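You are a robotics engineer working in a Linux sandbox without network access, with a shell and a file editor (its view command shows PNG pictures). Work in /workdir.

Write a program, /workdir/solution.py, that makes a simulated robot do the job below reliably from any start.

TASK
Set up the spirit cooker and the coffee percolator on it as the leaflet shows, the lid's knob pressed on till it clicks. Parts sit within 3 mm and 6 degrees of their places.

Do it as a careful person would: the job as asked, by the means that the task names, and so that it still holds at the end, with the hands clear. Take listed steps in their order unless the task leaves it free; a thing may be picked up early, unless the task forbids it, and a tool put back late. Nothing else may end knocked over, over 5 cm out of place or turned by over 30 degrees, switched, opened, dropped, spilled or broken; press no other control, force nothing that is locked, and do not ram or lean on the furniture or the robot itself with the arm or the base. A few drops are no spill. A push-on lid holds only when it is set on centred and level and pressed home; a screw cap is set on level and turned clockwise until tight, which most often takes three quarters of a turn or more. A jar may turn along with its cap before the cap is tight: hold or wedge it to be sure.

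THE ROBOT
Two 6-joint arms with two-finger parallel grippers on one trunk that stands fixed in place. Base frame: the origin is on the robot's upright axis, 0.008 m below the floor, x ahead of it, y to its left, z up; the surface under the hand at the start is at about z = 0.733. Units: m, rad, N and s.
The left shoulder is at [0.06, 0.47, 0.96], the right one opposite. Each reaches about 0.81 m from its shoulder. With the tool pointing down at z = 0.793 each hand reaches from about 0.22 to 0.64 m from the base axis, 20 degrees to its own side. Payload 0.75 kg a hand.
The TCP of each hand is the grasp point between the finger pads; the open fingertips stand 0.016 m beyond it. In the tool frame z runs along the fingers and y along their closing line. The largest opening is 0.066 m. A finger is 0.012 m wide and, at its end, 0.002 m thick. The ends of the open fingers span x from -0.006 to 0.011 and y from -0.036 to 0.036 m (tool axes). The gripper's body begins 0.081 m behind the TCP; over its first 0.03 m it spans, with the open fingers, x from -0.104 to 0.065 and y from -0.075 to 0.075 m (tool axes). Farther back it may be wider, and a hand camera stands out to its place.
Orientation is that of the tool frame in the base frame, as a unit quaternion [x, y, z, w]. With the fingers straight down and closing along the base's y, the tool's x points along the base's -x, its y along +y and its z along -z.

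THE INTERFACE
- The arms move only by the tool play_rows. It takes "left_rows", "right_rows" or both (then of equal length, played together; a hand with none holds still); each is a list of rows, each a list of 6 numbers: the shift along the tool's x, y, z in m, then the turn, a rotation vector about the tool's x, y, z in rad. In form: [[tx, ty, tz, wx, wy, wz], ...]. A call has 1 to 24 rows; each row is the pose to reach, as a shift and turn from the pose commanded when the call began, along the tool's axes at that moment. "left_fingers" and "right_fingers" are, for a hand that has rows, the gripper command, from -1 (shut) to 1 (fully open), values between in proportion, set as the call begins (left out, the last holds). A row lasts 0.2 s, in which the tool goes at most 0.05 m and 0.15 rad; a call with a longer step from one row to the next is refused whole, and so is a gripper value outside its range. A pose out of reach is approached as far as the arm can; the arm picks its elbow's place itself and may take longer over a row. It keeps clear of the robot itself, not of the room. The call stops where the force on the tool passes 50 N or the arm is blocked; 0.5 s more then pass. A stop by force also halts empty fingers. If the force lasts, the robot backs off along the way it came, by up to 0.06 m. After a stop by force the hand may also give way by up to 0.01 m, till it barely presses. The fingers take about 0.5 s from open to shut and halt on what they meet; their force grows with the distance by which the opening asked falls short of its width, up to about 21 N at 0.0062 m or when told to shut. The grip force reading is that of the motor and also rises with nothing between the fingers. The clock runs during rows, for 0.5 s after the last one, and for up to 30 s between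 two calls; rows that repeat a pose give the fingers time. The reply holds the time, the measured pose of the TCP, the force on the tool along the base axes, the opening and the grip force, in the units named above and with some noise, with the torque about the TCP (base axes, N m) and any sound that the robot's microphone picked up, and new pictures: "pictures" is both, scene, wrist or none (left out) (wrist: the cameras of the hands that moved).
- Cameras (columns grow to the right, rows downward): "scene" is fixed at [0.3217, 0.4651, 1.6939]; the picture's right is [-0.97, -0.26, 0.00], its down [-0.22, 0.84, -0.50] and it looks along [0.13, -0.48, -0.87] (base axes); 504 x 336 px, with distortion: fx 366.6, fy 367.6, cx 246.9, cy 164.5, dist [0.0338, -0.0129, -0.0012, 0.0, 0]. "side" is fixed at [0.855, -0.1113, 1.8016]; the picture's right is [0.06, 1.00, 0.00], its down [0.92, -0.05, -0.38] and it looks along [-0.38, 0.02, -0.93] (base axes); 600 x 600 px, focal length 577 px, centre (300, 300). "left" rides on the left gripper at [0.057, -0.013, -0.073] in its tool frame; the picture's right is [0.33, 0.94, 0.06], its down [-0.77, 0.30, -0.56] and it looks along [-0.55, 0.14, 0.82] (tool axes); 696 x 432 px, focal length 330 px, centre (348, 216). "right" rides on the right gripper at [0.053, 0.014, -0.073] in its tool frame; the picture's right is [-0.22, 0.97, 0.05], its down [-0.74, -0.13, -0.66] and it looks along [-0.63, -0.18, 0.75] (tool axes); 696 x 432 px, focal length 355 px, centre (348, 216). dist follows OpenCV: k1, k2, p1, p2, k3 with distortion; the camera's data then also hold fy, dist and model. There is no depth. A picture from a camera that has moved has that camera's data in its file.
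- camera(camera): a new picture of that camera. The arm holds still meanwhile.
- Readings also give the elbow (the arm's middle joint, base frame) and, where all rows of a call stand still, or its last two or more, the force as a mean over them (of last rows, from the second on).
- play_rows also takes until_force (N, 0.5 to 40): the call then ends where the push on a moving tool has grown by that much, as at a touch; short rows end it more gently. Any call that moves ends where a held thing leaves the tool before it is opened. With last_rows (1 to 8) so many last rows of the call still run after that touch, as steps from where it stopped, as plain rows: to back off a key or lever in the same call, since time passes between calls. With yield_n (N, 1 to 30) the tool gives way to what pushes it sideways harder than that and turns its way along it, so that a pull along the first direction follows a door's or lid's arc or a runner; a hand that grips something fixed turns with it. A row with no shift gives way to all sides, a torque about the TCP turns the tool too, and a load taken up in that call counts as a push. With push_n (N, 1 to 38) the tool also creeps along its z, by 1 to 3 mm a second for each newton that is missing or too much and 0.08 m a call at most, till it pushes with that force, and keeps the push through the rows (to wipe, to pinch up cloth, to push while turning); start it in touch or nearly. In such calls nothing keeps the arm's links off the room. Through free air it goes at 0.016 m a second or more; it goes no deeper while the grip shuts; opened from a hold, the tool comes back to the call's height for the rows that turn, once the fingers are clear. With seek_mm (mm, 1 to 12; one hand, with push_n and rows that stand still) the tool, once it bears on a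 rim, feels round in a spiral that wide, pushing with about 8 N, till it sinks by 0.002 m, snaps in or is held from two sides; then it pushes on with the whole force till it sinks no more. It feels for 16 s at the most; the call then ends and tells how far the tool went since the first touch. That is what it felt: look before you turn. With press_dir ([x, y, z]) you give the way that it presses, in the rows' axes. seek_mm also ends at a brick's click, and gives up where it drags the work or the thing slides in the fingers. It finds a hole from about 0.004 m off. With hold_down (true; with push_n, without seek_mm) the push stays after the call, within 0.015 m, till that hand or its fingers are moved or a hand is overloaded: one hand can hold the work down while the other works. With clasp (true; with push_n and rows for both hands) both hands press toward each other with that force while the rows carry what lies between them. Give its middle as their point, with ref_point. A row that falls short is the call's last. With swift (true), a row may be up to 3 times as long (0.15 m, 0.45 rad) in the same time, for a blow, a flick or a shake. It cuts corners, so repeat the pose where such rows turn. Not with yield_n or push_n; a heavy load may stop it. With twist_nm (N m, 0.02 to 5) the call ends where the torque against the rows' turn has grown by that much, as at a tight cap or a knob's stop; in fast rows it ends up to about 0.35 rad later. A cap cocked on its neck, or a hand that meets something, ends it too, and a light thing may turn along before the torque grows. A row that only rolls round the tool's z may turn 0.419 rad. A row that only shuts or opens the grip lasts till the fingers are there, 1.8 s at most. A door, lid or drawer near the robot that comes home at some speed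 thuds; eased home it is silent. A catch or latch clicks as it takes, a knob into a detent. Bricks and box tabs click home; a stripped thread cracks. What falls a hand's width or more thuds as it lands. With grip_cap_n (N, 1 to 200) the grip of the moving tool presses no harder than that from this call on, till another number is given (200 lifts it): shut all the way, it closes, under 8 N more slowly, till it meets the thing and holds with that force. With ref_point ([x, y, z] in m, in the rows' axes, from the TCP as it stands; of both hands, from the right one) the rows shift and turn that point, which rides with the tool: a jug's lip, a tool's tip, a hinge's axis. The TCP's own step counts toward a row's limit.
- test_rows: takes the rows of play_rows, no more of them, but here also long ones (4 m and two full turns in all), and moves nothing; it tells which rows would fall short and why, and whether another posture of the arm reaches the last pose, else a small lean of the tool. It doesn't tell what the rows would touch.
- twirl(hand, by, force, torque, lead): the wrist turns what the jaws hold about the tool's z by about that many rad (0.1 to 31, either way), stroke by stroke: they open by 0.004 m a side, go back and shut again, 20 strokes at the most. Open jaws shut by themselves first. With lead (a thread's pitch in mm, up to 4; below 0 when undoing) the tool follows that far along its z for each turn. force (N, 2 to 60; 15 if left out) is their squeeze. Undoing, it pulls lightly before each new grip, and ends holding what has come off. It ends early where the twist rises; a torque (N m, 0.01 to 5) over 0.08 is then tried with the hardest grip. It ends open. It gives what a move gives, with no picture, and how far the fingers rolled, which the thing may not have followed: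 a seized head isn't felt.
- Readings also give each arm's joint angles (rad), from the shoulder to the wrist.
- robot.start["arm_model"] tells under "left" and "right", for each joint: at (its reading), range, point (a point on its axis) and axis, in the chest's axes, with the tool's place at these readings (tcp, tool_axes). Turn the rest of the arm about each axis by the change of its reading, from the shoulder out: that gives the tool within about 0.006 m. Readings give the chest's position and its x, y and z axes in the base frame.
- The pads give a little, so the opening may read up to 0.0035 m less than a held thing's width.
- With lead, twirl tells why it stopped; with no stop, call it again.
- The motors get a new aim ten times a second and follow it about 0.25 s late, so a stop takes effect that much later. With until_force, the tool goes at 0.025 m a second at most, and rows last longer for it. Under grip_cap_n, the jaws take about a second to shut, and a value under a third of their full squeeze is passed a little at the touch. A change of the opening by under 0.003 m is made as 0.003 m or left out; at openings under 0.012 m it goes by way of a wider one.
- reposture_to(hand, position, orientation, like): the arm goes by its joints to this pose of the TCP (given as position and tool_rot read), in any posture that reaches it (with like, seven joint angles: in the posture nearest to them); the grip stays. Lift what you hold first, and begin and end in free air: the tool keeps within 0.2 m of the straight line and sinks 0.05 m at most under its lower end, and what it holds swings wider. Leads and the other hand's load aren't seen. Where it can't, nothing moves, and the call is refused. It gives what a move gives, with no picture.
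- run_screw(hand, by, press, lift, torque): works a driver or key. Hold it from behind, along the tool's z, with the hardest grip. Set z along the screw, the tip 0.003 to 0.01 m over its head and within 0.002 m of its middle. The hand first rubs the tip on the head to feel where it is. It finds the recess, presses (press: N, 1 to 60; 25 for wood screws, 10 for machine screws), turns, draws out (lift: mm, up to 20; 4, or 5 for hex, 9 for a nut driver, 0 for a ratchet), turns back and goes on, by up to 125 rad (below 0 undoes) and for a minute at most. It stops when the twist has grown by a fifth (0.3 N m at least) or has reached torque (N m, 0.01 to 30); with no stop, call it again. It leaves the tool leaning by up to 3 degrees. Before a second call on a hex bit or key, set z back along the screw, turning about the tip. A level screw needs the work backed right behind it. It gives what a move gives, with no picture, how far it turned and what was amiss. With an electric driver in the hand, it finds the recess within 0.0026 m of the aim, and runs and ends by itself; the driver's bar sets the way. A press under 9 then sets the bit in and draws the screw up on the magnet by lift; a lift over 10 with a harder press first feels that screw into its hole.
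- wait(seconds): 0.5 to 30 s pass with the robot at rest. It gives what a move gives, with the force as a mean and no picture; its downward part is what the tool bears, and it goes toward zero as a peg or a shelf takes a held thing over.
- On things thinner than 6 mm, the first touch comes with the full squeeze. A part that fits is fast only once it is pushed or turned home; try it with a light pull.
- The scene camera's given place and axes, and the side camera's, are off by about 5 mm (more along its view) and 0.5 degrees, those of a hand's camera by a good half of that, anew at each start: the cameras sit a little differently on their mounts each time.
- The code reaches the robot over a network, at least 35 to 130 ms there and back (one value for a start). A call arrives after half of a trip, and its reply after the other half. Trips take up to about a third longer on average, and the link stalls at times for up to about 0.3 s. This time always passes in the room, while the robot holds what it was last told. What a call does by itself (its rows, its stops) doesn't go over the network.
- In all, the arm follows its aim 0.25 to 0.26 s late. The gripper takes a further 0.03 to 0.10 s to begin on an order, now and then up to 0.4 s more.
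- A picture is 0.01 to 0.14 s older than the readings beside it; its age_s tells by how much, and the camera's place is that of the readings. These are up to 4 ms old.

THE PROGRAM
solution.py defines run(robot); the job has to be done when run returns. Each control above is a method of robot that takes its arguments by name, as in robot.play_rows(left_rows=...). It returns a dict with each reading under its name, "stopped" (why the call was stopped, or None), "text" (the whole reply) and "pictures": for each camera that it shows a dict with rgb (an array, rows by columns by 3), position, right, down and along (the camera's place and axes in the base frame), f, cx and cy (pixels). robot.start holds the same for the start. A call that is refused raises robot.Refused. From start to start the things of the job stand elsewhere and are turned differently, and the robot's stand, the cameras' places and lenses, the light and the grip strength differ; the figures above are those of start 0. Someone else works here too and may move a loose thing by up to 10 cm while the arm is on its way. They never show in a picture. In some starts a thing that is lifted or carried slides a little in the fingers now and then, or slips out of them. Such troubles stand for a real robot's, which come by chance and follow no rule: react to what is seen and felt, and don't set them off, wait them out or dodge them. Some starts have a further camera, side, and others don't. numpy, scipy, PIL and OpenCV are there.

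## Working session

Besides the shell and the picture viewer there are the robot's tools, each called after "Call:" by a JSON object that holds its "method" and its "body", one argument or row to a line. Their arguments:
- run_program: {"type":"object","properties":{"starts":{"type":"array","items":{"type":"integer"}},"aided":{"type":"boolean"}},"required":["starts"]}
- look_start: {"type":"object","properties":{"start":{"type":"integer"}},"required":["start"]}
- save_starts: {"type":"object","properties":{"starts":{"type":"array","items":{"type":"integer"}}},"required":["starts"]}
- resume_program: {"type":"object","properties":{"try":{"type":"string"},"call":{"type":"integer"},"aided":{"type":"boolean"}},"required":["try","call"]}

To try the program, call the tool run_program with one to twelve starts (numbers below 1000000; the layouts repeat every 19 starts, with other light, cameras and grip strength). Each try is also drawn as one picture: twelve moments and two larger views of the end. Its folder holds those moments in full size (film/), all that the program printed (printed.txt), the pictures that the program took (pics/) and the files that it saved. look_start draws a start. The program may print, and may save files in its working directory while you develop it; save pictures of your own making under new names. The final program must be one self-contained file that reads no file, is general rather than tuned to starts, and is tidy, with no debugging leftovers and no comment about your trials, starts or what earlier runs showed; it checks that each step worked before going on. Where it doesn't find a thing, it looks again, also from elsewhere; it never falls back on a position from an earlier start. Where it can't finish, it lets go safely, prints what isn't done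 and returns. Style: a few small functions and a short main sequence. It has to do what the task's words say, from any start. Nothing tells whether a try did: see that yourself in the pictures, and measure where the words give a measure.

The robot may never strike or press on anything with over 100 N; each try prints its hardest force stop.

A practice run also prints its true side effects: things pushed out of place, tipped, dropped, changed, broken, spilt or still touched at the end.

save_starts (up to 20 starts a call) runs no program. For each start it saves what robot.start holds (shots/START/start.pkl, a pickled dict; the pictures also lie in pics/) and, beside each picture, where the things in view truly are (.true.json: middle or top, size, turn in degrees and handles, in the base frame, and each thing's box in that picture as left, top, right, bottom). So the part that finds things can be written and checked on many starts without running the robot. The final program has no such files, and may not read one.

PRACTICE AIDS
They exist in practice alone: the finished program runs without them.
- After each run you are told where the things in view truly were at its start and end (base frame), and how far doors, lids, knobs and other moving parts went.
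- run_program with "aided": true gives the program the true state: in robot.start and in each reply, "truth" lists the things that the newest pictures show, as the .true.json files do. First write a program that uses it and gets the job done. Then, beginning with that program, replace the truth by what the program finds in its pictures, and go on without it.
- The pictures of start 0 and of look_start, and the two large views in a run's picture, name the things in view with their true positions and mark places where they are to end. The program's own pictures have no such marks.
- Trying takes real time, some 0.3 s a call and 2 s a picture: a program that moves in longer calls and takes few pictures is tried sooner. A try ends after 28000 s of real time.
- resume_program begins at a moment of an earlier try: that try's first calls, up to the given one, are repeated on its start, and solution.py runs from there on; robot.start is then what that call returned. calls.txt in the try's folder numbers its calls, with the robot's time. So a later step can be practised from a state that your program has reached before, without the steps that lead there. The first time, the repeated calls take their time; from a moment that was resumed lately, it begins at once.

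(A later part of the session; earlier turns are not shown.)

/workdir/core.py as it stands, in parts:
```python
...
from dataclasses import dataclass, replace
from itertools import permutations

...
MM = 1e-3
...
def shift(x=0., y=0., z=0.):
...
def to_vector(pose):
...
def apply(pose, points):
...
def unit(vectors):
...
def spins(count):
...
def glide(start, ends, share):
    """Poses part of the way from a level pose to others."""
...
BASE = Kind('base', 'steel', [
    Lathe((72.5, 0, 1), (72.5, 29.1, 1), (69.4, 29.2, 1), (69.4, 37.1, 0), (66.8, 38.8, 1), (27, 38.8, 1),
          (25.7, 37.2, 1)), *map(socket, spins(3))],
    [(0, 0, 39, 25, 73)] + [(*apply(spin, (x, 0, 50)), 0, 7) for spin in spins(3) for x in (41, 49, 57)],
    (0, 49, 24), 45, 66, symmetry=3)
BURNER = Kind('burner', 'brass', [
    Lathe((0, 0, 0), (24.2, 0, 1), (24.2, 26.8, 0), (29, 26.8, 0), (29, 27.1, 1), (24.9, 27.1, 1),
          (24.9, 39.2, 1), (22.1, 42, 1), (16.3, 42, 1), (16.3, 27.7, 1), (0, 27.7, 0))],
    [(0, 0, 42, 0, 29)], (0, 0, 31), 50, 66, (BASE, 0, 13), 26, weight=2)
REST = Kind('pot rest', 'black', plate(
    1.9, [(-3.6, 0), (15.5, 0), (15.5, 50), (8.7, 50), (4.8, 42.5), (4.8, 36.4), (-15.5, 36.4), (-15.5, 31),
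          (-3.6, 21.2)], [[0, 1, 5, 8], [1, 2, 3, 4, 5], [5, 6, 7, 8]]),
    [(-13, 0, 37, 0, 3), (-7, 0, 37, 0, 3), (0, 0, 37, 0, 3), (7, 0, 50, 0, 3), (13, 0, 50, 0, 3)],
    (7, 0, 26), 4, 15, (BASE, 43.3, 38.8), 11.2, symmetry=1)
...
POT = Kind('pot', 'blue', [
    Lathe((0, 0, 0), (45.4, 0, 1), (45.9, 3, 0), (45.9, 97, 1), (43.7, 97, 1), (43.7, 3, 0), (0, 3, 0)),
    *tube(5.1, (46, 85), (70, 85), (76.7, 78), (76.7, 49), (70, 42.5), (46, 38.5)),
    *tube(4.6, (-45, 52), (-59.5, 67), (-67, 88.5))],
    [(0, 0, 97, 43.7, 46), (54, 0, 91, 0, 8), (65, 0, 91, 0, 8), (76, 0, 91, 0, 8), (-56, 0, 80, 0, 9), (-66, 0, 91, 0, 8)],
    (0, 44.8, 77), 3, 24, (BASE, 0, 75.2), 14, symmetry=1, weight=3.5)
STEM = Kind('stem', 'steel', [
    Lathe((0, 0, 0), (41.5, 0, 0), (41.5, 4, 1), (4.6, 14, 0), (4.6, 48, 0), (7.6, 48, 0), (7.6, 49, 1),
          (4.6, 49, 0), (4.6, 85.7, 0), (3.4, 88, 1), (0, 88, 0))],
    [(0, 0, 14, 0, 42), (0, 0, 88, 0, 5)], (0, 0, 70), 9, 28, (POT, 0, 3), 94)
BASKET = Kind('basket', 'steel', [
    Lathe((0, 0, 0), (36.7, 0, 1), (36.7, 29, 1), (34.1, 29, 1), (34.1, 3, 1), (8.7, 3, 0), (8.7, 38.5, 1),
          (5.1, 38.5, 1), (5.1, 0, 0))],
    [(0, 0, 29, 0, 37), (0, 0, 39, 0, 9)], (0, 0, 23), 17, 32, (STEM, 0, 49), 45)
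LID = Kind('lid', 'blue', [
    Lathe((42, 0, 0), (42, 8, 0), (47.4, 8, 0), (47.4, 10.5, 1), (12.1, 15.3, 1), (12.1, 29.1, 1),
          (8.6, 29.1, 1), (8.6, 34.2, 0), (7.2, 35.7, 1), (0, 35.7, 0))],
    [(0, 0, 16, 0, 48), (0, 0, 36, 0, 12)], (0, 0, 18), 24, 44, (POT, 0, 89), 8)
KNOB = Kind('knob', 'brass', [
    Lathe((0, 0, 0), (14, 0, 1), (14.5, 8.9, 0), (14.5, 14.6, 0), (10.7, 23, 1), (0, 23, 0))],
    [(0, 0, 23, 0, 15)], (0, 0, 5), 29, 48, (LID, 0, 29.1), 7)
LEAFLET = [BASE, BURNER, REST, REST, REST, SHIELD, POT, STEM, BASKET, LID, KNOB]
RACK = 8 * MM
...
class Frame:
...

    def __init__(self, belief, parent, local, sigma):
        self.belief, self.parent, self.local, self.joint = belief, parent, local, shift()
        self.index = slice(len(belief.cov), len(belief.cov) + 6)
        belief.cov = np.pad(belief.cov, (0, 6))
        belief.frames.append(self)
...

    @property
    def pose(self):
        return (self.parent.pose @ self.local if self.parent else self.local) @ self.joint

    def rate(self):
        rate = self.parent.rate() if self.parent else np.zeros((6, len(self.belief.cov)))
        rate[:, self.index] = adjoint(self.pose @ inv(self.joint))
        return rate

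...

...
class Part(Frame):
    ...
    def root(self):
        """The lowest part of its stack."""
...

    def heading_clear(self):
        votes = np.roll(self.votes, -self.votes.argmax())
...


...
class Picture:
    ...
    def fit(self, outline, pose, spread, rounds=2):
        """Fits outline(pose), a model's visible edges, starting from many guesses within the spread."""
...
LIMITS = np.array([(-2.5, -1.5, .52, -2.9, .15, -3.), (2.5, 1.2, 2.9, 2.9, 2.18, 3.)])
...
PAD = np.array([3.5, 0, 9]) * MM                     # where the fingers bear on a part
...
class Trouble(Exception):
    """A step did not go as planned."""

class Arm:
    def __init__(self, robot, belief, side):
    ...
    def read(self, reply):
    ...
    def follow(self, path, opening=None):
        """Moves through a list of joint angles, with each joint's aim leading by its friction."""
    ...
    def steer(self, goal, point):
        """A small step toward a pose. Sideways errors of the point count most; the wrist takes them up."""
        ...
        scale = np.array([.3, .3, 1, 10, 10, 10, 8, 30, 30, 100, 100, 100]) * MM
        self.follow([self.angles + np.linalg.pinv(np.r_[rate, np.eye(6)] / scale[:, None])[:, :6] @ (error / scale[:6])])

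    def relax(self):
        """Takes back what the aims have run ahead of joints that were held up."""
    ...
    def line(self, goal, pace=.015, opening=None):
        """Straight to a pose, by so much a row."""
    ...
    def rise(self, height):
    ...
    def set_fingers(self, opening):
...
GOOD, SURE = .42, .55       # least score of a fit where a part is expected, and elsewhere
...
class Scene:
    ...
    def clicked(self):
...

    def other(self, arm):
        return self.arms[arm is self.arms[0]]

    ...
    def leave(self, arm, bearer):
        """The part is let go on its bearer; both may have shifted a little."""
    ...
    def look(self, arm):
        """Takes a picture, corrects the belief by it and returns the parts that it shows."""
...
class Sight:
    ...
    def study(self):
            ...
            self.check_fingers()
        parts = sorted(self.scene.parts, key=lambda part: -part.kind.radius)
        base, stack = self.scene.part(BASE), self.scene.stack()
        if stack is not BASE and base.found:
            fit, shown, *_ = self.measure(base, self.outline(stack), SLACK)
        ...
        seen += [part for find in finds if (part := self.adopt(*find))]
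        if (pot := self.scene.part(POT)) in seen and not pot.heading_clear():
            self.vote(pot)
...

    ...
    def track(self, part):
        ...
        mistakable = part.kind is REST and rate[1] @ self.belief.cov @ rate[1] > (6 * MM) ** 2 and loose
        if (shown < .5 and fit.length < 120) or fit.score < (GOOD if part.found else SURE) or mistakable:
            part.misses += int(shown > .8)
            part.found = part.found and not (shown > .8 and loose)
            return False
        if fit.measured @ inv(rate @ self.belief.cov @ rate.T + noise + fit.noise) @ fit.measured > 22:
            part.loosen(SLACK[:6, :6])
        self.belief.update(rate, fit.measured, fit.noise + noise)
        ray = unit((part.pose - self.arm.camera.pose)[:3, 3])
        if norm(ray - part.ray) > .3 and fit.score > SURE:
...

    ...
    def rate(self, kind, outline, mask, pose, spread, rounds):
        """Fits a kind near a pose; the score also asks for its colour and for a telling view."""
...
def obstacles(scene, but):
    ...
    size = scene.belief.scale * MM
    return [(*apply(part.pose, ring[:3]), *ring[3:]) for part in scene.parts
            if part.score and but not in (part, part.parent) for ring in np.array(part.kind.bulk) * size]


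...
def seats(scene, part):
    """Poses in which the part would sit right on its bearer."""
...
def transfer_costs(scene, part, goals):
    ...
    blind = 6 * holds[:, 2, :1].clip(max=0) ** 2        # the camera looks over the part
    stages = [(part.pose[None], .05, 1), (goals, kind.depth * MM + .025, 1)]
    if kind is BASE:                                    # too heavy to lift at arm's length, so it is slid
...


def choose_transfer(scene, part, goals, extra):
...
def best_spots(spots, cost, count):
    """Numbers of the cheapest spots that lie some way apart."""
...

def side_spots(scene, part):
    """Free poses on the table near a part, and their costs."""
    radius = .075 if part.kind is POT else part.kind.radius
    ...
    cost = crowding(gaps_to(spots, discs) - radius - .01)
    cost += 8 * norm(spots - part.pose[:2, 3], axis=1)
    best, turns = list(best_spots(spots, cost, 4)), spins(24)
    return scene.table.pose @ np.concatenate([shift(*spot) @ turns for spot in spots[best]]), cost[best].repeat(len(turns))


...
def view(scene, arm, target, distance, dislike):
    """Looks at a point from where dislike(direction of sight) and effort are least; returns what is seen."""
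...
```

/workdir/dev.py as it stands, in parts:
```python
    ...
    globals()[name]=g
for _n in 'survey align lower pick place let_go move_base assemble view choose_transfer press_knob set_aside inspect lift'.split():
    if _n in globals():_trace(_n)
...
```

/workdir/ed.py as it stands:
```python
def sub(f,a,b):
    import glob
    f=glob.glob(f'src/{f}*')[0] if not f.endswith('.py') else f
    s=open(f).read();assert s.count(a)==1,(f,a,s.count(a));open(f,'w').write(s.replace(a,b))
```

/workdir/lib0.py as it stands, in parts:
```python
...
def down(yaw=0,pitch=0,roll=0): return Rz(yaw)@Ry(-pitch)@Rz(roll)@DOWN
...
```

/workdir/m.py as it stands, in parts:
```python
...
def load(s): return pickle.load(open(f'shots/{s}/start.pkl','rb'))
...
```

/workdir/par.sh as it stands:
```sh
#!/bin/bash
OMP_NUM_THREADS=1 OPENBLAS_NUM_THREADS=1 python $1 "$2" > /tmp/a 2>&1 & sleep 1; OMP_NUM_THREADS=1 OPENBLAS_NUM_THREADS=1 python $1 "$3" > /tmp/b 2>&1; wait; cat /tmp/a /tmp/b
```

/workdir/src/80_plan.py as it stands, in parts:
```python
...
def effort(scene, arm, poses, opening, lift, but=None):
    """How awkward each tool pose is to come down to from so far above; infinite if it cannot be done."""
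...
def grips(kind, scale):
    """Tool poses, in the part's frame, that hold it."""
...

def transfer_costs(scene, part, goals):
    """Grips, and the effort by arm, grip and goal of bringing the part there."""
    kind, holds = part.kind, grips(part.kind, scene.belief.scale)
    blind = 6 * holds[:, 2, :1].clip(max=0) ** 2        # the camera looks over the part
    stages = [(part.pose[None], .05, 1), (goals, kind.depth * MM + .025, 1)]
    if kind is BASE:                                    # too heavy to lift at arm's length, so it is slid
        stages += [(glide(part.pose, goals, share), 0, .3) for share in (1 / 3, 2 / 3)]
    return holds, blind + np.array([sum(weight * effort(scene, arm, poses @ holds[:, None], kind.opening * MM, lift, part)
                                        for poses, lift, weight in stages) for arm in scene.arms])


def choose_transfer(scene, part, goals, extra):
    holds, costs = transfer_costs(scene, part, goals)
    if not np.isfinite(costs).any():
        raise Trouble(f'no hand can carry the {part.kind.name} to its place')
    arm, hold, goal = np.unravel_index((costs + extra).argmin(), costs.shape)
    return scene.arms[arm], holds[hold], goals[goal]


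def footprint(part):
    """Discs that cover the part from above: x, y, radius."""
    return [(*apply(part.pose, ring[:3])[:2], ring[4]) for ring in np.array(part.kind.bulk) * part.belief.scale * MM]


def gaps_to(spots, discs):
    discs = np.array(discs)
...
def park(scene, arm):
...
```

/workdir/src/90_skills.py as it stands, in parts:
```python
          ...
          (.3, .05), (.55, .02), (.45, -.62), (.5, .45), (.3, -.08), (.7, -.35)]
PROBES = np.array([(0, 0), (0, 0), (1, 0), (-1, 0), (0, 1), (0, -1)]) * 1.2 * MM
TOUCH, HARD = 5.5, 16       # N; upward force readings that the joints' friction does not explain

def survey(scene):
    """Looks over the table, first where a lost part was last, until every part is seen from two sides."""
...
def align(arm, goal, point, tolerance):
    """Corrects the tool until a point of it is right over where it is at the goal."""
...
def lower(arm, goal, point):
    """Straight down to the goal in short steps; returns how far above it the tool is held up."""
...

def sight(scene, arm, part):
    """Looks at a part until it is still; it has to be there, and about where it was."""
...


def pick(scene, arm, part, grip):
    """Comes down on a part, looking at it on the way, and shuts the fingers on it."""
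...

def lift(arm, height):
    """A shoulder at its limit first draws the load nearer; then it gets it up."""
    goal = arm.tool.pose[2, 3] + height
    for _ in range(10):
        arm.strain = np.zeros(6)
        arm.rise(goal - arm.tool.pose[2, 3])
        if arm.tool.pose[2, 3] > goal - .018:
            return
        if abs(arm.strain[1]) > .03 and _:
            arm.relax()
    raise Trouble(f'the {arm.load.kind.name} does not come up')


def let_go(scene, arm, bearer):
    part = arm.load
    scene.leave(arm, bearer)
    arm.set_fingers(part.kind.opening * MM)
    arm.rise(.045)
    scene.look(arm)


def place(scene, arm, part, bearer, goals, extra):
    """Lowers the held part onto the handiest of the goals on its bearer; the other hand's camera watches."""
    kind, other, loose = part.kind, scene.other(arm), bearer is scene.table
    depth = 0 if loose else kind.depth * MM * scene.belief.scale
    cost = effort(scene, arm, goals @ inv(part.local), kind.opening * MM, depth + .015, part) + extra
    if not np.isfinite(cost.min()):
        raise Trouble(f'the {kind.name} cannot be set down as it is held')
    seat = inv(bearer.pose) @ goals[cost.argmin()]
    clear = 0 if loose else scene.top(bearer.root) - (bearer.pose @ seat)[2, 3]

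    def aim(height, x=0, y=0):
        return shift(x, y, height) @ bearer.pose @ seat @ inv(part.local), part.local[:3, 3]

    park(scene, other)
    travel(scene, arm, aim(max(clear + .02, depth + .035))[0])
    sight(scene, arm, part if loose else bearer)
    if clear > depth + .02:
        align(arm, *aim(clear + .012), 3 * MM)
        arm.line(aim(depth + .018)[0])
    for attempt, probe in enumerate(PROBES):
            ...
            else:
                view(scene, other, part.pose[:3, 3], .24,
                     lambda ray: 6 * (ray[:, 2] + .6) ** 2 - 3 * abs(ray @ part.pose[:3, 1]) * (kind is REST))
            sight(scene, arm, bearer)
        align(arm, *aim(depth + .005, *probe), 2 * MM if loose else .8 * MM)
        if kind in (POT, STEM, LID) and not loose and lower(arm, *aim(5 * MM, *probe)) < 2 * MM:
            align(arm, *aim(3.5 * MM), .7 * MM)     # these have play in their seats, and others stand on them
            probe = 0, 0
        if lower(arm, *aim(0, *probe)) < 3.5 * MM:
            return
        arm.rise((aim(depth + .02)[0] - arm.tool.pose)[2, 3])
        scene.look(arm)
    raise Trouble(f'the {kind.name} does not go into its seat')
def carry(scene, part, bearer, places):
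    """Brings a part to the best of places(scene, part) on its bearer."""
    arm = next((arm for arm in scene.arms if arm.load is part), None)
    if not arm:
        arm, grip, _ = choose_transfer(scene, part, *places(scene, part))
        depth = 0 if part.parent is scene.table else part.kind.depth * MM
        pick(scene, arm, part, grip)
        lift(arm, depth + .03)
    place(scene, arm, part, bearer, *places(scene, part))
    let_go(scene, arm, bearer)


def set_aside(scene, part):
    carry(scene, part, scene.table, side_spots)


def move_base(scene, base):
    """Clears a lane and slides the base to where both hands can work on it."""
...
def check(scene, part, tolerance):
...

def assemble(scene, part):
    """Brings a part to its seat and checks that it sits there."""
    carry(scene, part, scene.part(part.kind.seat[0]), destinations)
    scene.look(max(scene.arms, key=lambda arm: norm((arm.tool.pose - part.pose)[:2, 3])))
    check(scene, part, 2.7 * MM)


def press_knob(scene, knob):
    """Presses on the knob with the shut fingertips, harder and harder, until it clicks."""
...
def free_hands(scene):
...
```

```bash
cd /workdir && cp -r src old/src018 && python - <<'E'
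from ed import sub
# weak evidence
sub('70','''        if (shown < .5 and fit.length < 120) or fit.score < (GOOD if part.found else SURE) or mistakable:
''','''        if (shown < .5 and fit.length < 120) or fit.score < (GOOD if part.found else SURE) or mistakable:
''')
sub('70','''fit.measured > 22:
            part.loosen''','''fit.measured > 22:
            if shown < .8 and fit.length < 300:     # too little of it shows to tell that it has moved
                return False
            part.loosen''')
sub('70','''        parts = sorted(self.scene.parts, key=lambda part: -part.kind.radius)
        base, stack = self.scene.part(BASE), self.scene.stack()
''','''        base, pot, stack = self.scene.part(BASE), self.scene.part(POT), self.scene.stack()
        parts = sorted((part for part in self.scene.parts if not (pot.seated and part.kind in (BURNER, REST))),
                       key=lambda part: -part.kind.radius)
''')
sub('70',"if (pot := self.scene.part(POT)) in seen and","if pot in seen and")
# planning
sub('80','''    return [(*apply(part.pose, ring[:3]), *ring[3:]) for part in scene.parts
            if part.score and but not in (part, part.parent) for ring in np.array(part.kind.bulk) * size]''','''    rack = [(x, y, scene.table.pose[2, 3] + RACK - 3 * MM, 0, radius) for x, y, radius in scene.rack]
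    return rack + [(*apply(part.pose, ring[:3]), *ring[3:]) for part in scene.parts
                   if part.score and but not in (part, part.parent) for ring in np.array(part.kind.bulk) * size]''')
sub('80',"stages = [(part.pose[None], .05, 1),","stages = [(part.pose[None], max(.05, part.sunk + .02), 1),")
sub('80','''    cost += 8 * norm(spots - part.pose[:2, 3], axis=1)
    best, turns = list(best_spots(spots, cost, 4)), spins(24)''','''    cost += 8 * norm(spots - (part.pose[:2, 3] if near is None else near), axis=1)
    cost += 500 * (np.min([norm(spots - arm.shoulder[:2], axis=1) for arm in scene.arms], 0) - .58).clip(0) ** 2
    best, turns = list(best_spots(spots, cost, 8)), spins(24)''')
sub('80','''def side_spots(scene, part):
    """Free poses on the table near a part, and their costs."""''','''def side_spots(scene, part, near=None):
    """Free poses on the table near a part or a point, and their costs."""''')
sub('40','''    def heading_clear''','''    @property
    def sunk(self):
        """How far it has to rise to come free."""
        return 0 if self.root is self else self.kind.depth * MM * self.belief.scale

    def heading_clear''')
# skills
sub('90','''def sight(scene''','''def climb(arm, height):
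    """Straight up in short steps, so that nothing is brushed."""
    start, arm.strain = arm.tool.pose, np.zeros(6)
    for _ in range(int(height / .003) + 7):
        risen = (arm.tool.pose - start)[2, 3]
        if risen > height:
            return
        arm.steer(shift(z=risen + 5 * MM) @ start, arm.load.local[:3, 3] if arm.load else PAD)
    arm.relax()


def sight(scene''')
s=open('src/90_skills.py').read();a=s.index('def lift(');b=s.index('def place(')
s=s[:a]+'''def lift(arm, height):
    """A shoulder at its limit gets the load up once it has drawn it nearer."""
    goal = shift(z=height) @ arm.tool.pose
    inward = unit((arm.shoulder - goal[:3, 3]) * [1, 1, 0])
    for nearer in 0, 0, .01, .02, .04, .06, .08:
        arm.strain = np.zeros(6)
        arm.line(shift(*nearer * inward) @ goal, .008)
        if (goal - arm.tool.pose)[2, 3] < .018:
            return
        if nearer:
            arm.relax()
    raise Trouble(f'the {arm.load.kind.name} does not come up')


def let_go(scene, arm, bearer):
    part = arm.load
    scene.leave(arm, bearer)
    arm.set_fingers(part.kind.opening * MM)
    climb(arm, .008)
    arm.rise(.03)
    scene.look(arm)


def watch(scene, arm, part):
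    """Looks at a part in the other hand from the side."""
    view(scene, arm, part.pose[:3, 3], .24,
         lambda ray: 6 * (ray[:, 2] + .6) ** 2 - 3 * abs(ray @ part.pose[:3, 1]) * (part.kind is REST))


def centre(scene, arm, seat):
    """Sets a part that has play in its seat down on the base's axis; tells whether it got down."""
    point, base = arm.load.local[:3, 3], scene.part(BASE).pose
    goal = shift(*(base - seat)[:2, 3]) @ seat @ inv(arm.load.local)
    align(arm, shift(z=4 * MM) @ goal, point, .7 * MM)
    if lower(arm, shift(z=1.5 * MM) @ goal, point) > 2 * MM:
        return False
    align(arm, shift(z=.5 * MM) @ goal, point, .8 * MM)
    return True


'''+s[b:]
open('src/90_skills.py','w').write(s)
sub('90','''                view(scene, other, part.pose[:3, 3], .24,
                     lambda ray: 6 * (ray[:, 2] + .6) ** 2 - 3 * abs(ray @ part.pose[:3, 1]) * (kind is REST))
''','''                watch(scene, other, part)
''')
sub('90','''        if kind in (POT, STEM, LID) and not loose and lower(arm, *aim(5 * MM, *probe)) < 2 * MM:
            align(arm, *aim(3.5 * MM), .7 * MM)     # these have play in their seats, and others stand on them
            probe = 0, 0
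        if lower(arm, *aim(0, *probe)) < 3.5 * MM:
            return
        arm.rise((aim(depth + .02)[0] - arm.tool.pose)[2, 3])
''','''        if loose or kind not in CENTRED:
            if lower(arm, *aim(.7 * MM, *probe)) < 2.8 * MM:
                return
        elif lower(arm, *aim(4 * MM, *probe)) < 2 * MM and centre(scene, arm, bearer.pose @ seat):
            return
        climb(arm, (aim(depth + .01)[0] - arm.tool.pose)[2, 3])
''')
sub('90',"TOUCH, HARD","CENTRED = POT, STEM, BASKET, LID        # these have play in their seats\nTOUCH, HARD")
sub('90','''        depth = 0 if part.parent is scene.table else part.kind.depth * MM
        pick(scene, arm, part, grip)
        lift(arm, depth + .03)
''','''        sunk = part.sunk
        pick(scene, arm, part, grip)
        if sunk:
            climb(arm, sunk)
        lift(arm, .03)
''')
sub('90','''def set_aside(scene, part):
    carry(scene, part, scene.table, side_spots)
''','''def set_aside(scene, part, near=None):
    carry(scene, part, scene.table, partial(side_spots, near=near))
''')
sub('10',"from itertools","from functools import partial\nfrom itertools")
sub('90','''def assemble(scene, part):
    """Brings a part to its seat and checks that it sits there."""
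    carry(scene, part, scene.part(part.kind.seat[0]), destinations)
    scene.look(max(scene.arms, key=lambda arm: norm((arm.tool.pose - part.pose)[:2, 3])))
    check(scene, part, 2.7 * MM)
''','''def review(scene, part):
    """Checks a part that was just let go, with the camera that watched."""
    scene.look(max(scene.arms, key=lambda arm: norm((arm.tool.pose - part.pose)[:2, 3])))
    check(scene, part, 2.7 * MM)


def trim(scene, part, tolerance):
    """Lifts a part a little and sets it down again while it stands off the base's axis."""
    for _ in range(2):
        if norm((part.pose - part.root.pose)[:2, 3]) < tolerance:
            return
        bearer, seat = part.parent, part.local
        arm, grip, _ = choose_transfer(scene, part, part.pose[None], 0)
        pick(scene, arm, part, grip)
        climb(arm, 3 * MM)
        watch(scene, scene.other(arm), part)
        sight(scene, arm, bearer)
        centre(scene, arm, bearer.pose @ seat)
        let_go(scene, arm, bearer)
        review(scene, part)


def assemble(scene, part):
    """Brings a part to its seat and checks that it sits there."""
    carry(scene, part, scene.part(part.kind.seat[0]), destinations)
    review(scene, part)
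    if part.kind in (POT, STEM):
        trim(scene, scene.part(POT), 1.8 * MM)
    if part.kind in (BASKET, LID):
        trim(scene, part, 2.1 * MM)
''')
E
sed -n '/^def free_hands/,$p' src/90_skills.py | head -5
```

```text
def free_hands(scene):
    for arm in scene.arms:
        if arm.load and not arm.holds(arm.load.kind):
            arm.load.found = arm.load.confirmed = False
            scene.leave(arm, scene.table)
```

```bash
cd /workdir && python - <<'E'
from ed import sub
sub('60','''        self.follow([self.angles + np.linalg.pinv(np.r_[rate, np.eye(6)] / scale[:, None])[:, :6] @ (error / scale[:6])])
''','''        for _ in range(2):      # the second time without joints that are at their ends
            angles = self.angles + np.linalg.pinv(np.r_[rate, np.eye(6)] / scale[:, None])[:, :6] @ (error / scale[:6])
            rate[:, angles != angles.clip(*LIMITS)] = 0
        self.follow([angles])
''')
sub('60','''class Arm:''','''class OutOfReach(Trouble):
    """No hand can bring a part from where it is to where it belongs."""


class Arm:''')
sub('70','''    def other(self''','''    def holder(self, part):
        return next((arm for arm in self.arms if arm.load is part), None)

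    def other(self''')
s=open('src/80_plan.py').read();a=s.index('def transfer_costs(');b=s.index('def footprint(')
s=s[:a]+'''def transfer_costs(scene, part, goals):
    """Grips, and the effort by arm, grip and goal of bringing the part there."""
    kind, holder = part.kind, scene.holder(part)
    holds = inv(part.local)[None] if holder else grips(kind, scene.belief.scale)
    stages = [(goals, kind.depth * MM + (.015 if holder else .025), 1)]
    if not holder:
        stages.append((part.pose[None], max(.05, part.sunk + .02), 1))
    if kind is BASE:                                    # too heavy to lift at arm's length, so it is slid
        stages += [(glide(part.pose, goals, share), 0, .3) for share in (1 / 3, 2 / 3)]
    costs = np.array([sum(weight * effort(scene, arm, poses @ holds[:, None], kind.opening * MM, lift, part)
                          for poses, lift, weight in stages) + (0 if holder in (None, arm) else np.inf)
                      for arm in scene.arms])
    return holds, costs + 6 * holds[:, 2, :1].clip(max=0) ** 2      # the camera should not look over the part


def choose_transfer(scene, part, goals, extra):
    """The arm, the grip and the goal that cost least."""
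    holds, costs = transfer_costs(scene, part, goals)
    if not np.isfinite(costs + extra).any():
        raise OutOfReach(f'no hand can carry the {part.kind.name} to its place')
    arm, hold, goal = np.unravel_index((costs + extra).argmin(), costs.shape)
    return scene.arms[arm], holds[hold], goals[goal]


'''+s[b:]
open('src/80_plan.py','w').write(s)
sub('90','''def place(scene, arm, part, bearer, goals, extra):
    """Lowers the held part onto the handiest of the goals on its bearer; the other hand's camera watches."""''','''def place(scene, arm, part, bearer, goal):
    """Lowers the held part onto its bearer; the other hand's camera watches."""''')
sub('90','''    cost = effort(scene, arm, goals @ inv(part.local), kind.opening * MM, depth + .015, part) + extra
    if not np.isfinite(cost.min()):
        raise Trouble(f'the {kind.name} cannot be set down as it is held')
    seat = inv(bearer.pose) @ goals[cost.argmin()]
''','''    seat = inv(bearer.pose) @ goal
''')
sub('90','''    arm = next((arm for arm in scene.arms if arm.load is part), None)
    if not arm:
''','''    if not scene.holder(part):
''')
sub('90','''    place(scene, arm, part, bearer, *places(scene, part))
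''','''    arm, _, goal = choose_transfer(scene, part, *places(scene, part))
    place(scene, arm, part, bearer, goal)
''')
s=open('src/90_skills.py').read();a=s.index('def free_hands(')
s=s[:a]+'''def back_off(scene):
    """After a trouble: notes what has left the fingers and takes the hands out of the way."""
    for arm in scene.arms:
        if arm.load and not arm.holds(arm.load.kind):
            arm.load.found = arm.load.confirmed = False
            scene.leave(arm, scene.table)
        if not arm.load and arm.width < .06:
            arm.set_fingers(arm.width + .012)
        climb(arm, min(.03 + (arm.load.kind.depth * MM if arm.load else 0), .98 - arm.tool.pose[2, 3]))


def bring_nearer(scene, part):
    """Sets a part down between the arms for another grip, or else has the base moved anew."""
    if scene.holder(part) or (part.kind is not REST and norm(part.pose[:2, 3] - MIDDLE) > .15):
        set_aside(scene, part, MIDDLE)
    else:
        scene.part(BASE).seated = False


def advance(scene, troubles):
    """Checks what has been built and takes the next step; tells whether there was one."""
    survey(scene)
    base, *others = scene.parts
    for part in others:
        if part.seated and part.root is base:
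            check(scene, part, 3.6 * MM)
    todo = [part for part in scene.parts if not part.seated]
    held = next(filter(scene.holder, todo), None)
    early = [part for part in others if todo and LEAFLET.index(part.kind) > LEAFLET.index(todo[0].kind)
             and part.root is base and not (part.kind is KNOB and part.seated and scene.clicked())]
    if held and (held.kind is not todo[0].kind or early or troubles > 1):
        set_aside(scene, held)
    elif early:
        set_aside(scene, early[-1])
    elif base in todo:
        move_base(scene, base)
    elif todo:
        try:
            assemble(scene, held or todo[0])
        except OutOfReach:
            bring_nearer(scene, held or todo[0])
            raise
    elif not scene.clicked():
        press_knob(scene, scene.part(KNOB))
    else:
        return False
    return True


def finish(scene):
    """Puts down what is held, takes the hands away and tells what is not done."""
    for arm in scene.arms:
        with suppress(Trouble):
            if arm.load:
                set_aside(scene, arm.load)
        with suppress(Trouble):
            park(scene, arm)
    for part in scene.parts[1:]:
        if not part.seated:
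            print(f'Not done: the {part.kind.name} is not in its place.')
    if not scene.clicked():
        print('Not done: the knob is not pressed on.')


def run(robot):
    scene, troubles, record = Scene(robot), 0, 0
    while troubles < 7:
        try:
            if not advance(scene, troubles):
                break
            if (count := sum(part.seated for part in scene.parts)) > record:
                troubles, record = 0, count
        except Trouble as trouble:
            print(trouble)
            troubles += 1
            with suppress(Trouble):
                back_off(scene)
    finish(scene)
'''
open('src/90_skills.py','w').write(s)
sub('90',"PROBES =","MIDDLE = .36, 0     # both hands reach it\nPROBES =")
sub('dev.py',"set_aside inspect lift'","set_aside inspect lift trim centre climb bring_nearer'")
E
python build.py dev && ./par.sh tplan.py "range(10)" "range(10,19)" | grep -oE "^[0-9]+ \[[^]]*\]|[a-z]+ [lr][0-9.]+/([3-9]|[0-9][0-9]+|inf)[.0-9]*|[0-9]+s$|Error.*" | tr '\n' ' '
```

```text
0 [0.43 0.01] ste r0.5/4.0 7s 1 [ 0.39 -0.06] 9s 2 [0.36 0.  ] res l0.0/4.1 9s 3 [ 0.37 -0.05] kno l0.5/4.1 9s 4 [ 0.35 -0.01] 9s 5 [0.4  0.03] res l0.0/3.5 ste r0.4/3.1 bas r0.3/3.0 9s 6 [ 0.35 -0.02] 9s 7 [ 0.31 -0.06] res l0.1/3.2 8s 8 [ 0.39 -0.02] 7s 9 [ 0.41 -0.07] res l0.5/4.4 res l0.6/4.7 8s 10 [0.38 0.03] 8s 11 [ 0.37 -0.03] 10s 12 [ 0.37 -0.02] 10s 13 [ 0.41 -0.03] bur l0.2/3.3 res l0.4/3.7 10s 14 [ 0.37 -0.04] 9s 15 [0.35 0.  ] 11s 16 [0.39 0.01] 8s 17 [ 0.34 -0.05] res l0.0/3.5 pot r0.5/4.4 9s 18 [ 0.36 -0.01] res l0.1/4.3 8s 
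```

```bash
cd /workdir && grep -E " miss[0-9]" runs/018_start{2,3,5,8,11,14,17}/out.txt | grep -v LOST | sed 's/runs.018_//; s/.out.txt: *//' | cut -c1-100 | head -30; echo; grep -E "MOVED" runs/018_start{2,3,5,8,11,14,17}/out.txt | sed 's/runs.018_//; s/.out.txt: */ /' | awk '{d=$9; sub("deg","",d); if (d+0>3) print}' | cut -c1-120
```

```text
start8rest3 -- 0.45/75 miss1 d[4.0, -4.0, -3.0] tilt 0/1

start2 pot6 ok 0.90/540 MOVED step[3.0, 1.1, 1.3] 3.3deg d[2.0, -0.0, 1.0] tilt 4/3
start3 pot6 ok 0.86/1483 MOVED step[8.1, -8.5, 1.1] 9.1deg d[-0.0, -5.0, 1.0] tilt 11/11
start3 stem7 ok 0.76/381 MOVED step[2.6, 2.2, 9.1] 8.3deg d[3.0, -0.0, -2.0] tilt 10/3
start3 stem7 ok 0.84/383 MOVED step[-0.8, -0.6, 1.4] 6.7deg d[-1.0, -1.0, 1.0] tilt 5/5
start17 pot6 ok 0.76/957 MOVED step[-0.0, 0.4, -1.0] 3.3deg d[-3.0, -5.0, 0.0] tilt 1/1
```

```bash
cd /workdir && python - <<'E'
from ed import sub
sub('80',"if other.kind is part.kind and other.seated and other is not part]","\n             if other.kind is part.kind and other is not part and (other.seated or other.parent is bearer)]")
sub('80',"in scene.parts \n","in scene.parts\n")
sub('90','''            sight(scene, arm, bearer)
        align(arm, *aim(depth + .005''','''            sight(scene, arm, bearer)
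            if part.misses > 1:
                raise Trouble(f'the {kind.name} is not seen between the fingers')
        align(arm, *aim(depth + .005''')
sub('90','''def seat_error(scene, part):
    """Shift of the part's middle, and its turn, from the nearest seat."""
    poses, middle = seats(scene, part), shift(z=part.kind.height / 2)
    return to_vector(inv(poses[norm(poses - part.pose, axis=(1, 2)).argmin()] @ middle) @ part.pose @ middle)
''','''def nearest_seat(scene, part):
    return min(seats(scene, part), key=lambda seat: norm(seat - part.pose))


def seat_error(scene, part):
    """Shift of the part's middle, and its turn, from its seat."""
    middle = shift(z=part.kind.height / 2)
    return to_vector(inv(nearest_seat(scene, part) @ middle) @ part.pose @ middle)
''')
sub('90','''def back_off(scene):
    """After a trouble: notes what has left the fingers and takes the hands out of the way."""
    for arm in scene.arms:
        if arm.load and not arm.holds(arm.load.kind):
            arm.load.found = arm.load.confirmed = False
            scene.leave(arm, scene.table)
''','''def note_drop(scene, arm):
    """A part has left the fingers. It is looked for in its seat if it was over that, else on the table."""
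    part = arm.load
    bearer, seat = scene.part(part.kind.seat[0]), nearest_seat(scene, part)
    part.found = part.confirmed = part.seated = bearer.seated and norm((seat - part.pose)[:2, 3]) < .02
    scene.leave(arm, bearer if part.seated else scene.table)
    if part.seated:
        part.local = inv(bearer.pose) @ seat


def back_off(scene):
    """Takes the hands out of the way after a trouble."""
    for arm in scene.arms:
        if arm.load and not arm.holds(arm.load.kind):
            note_drop(scene, arm)
''')
E
python build.py dev
```

```text
(no output)
```

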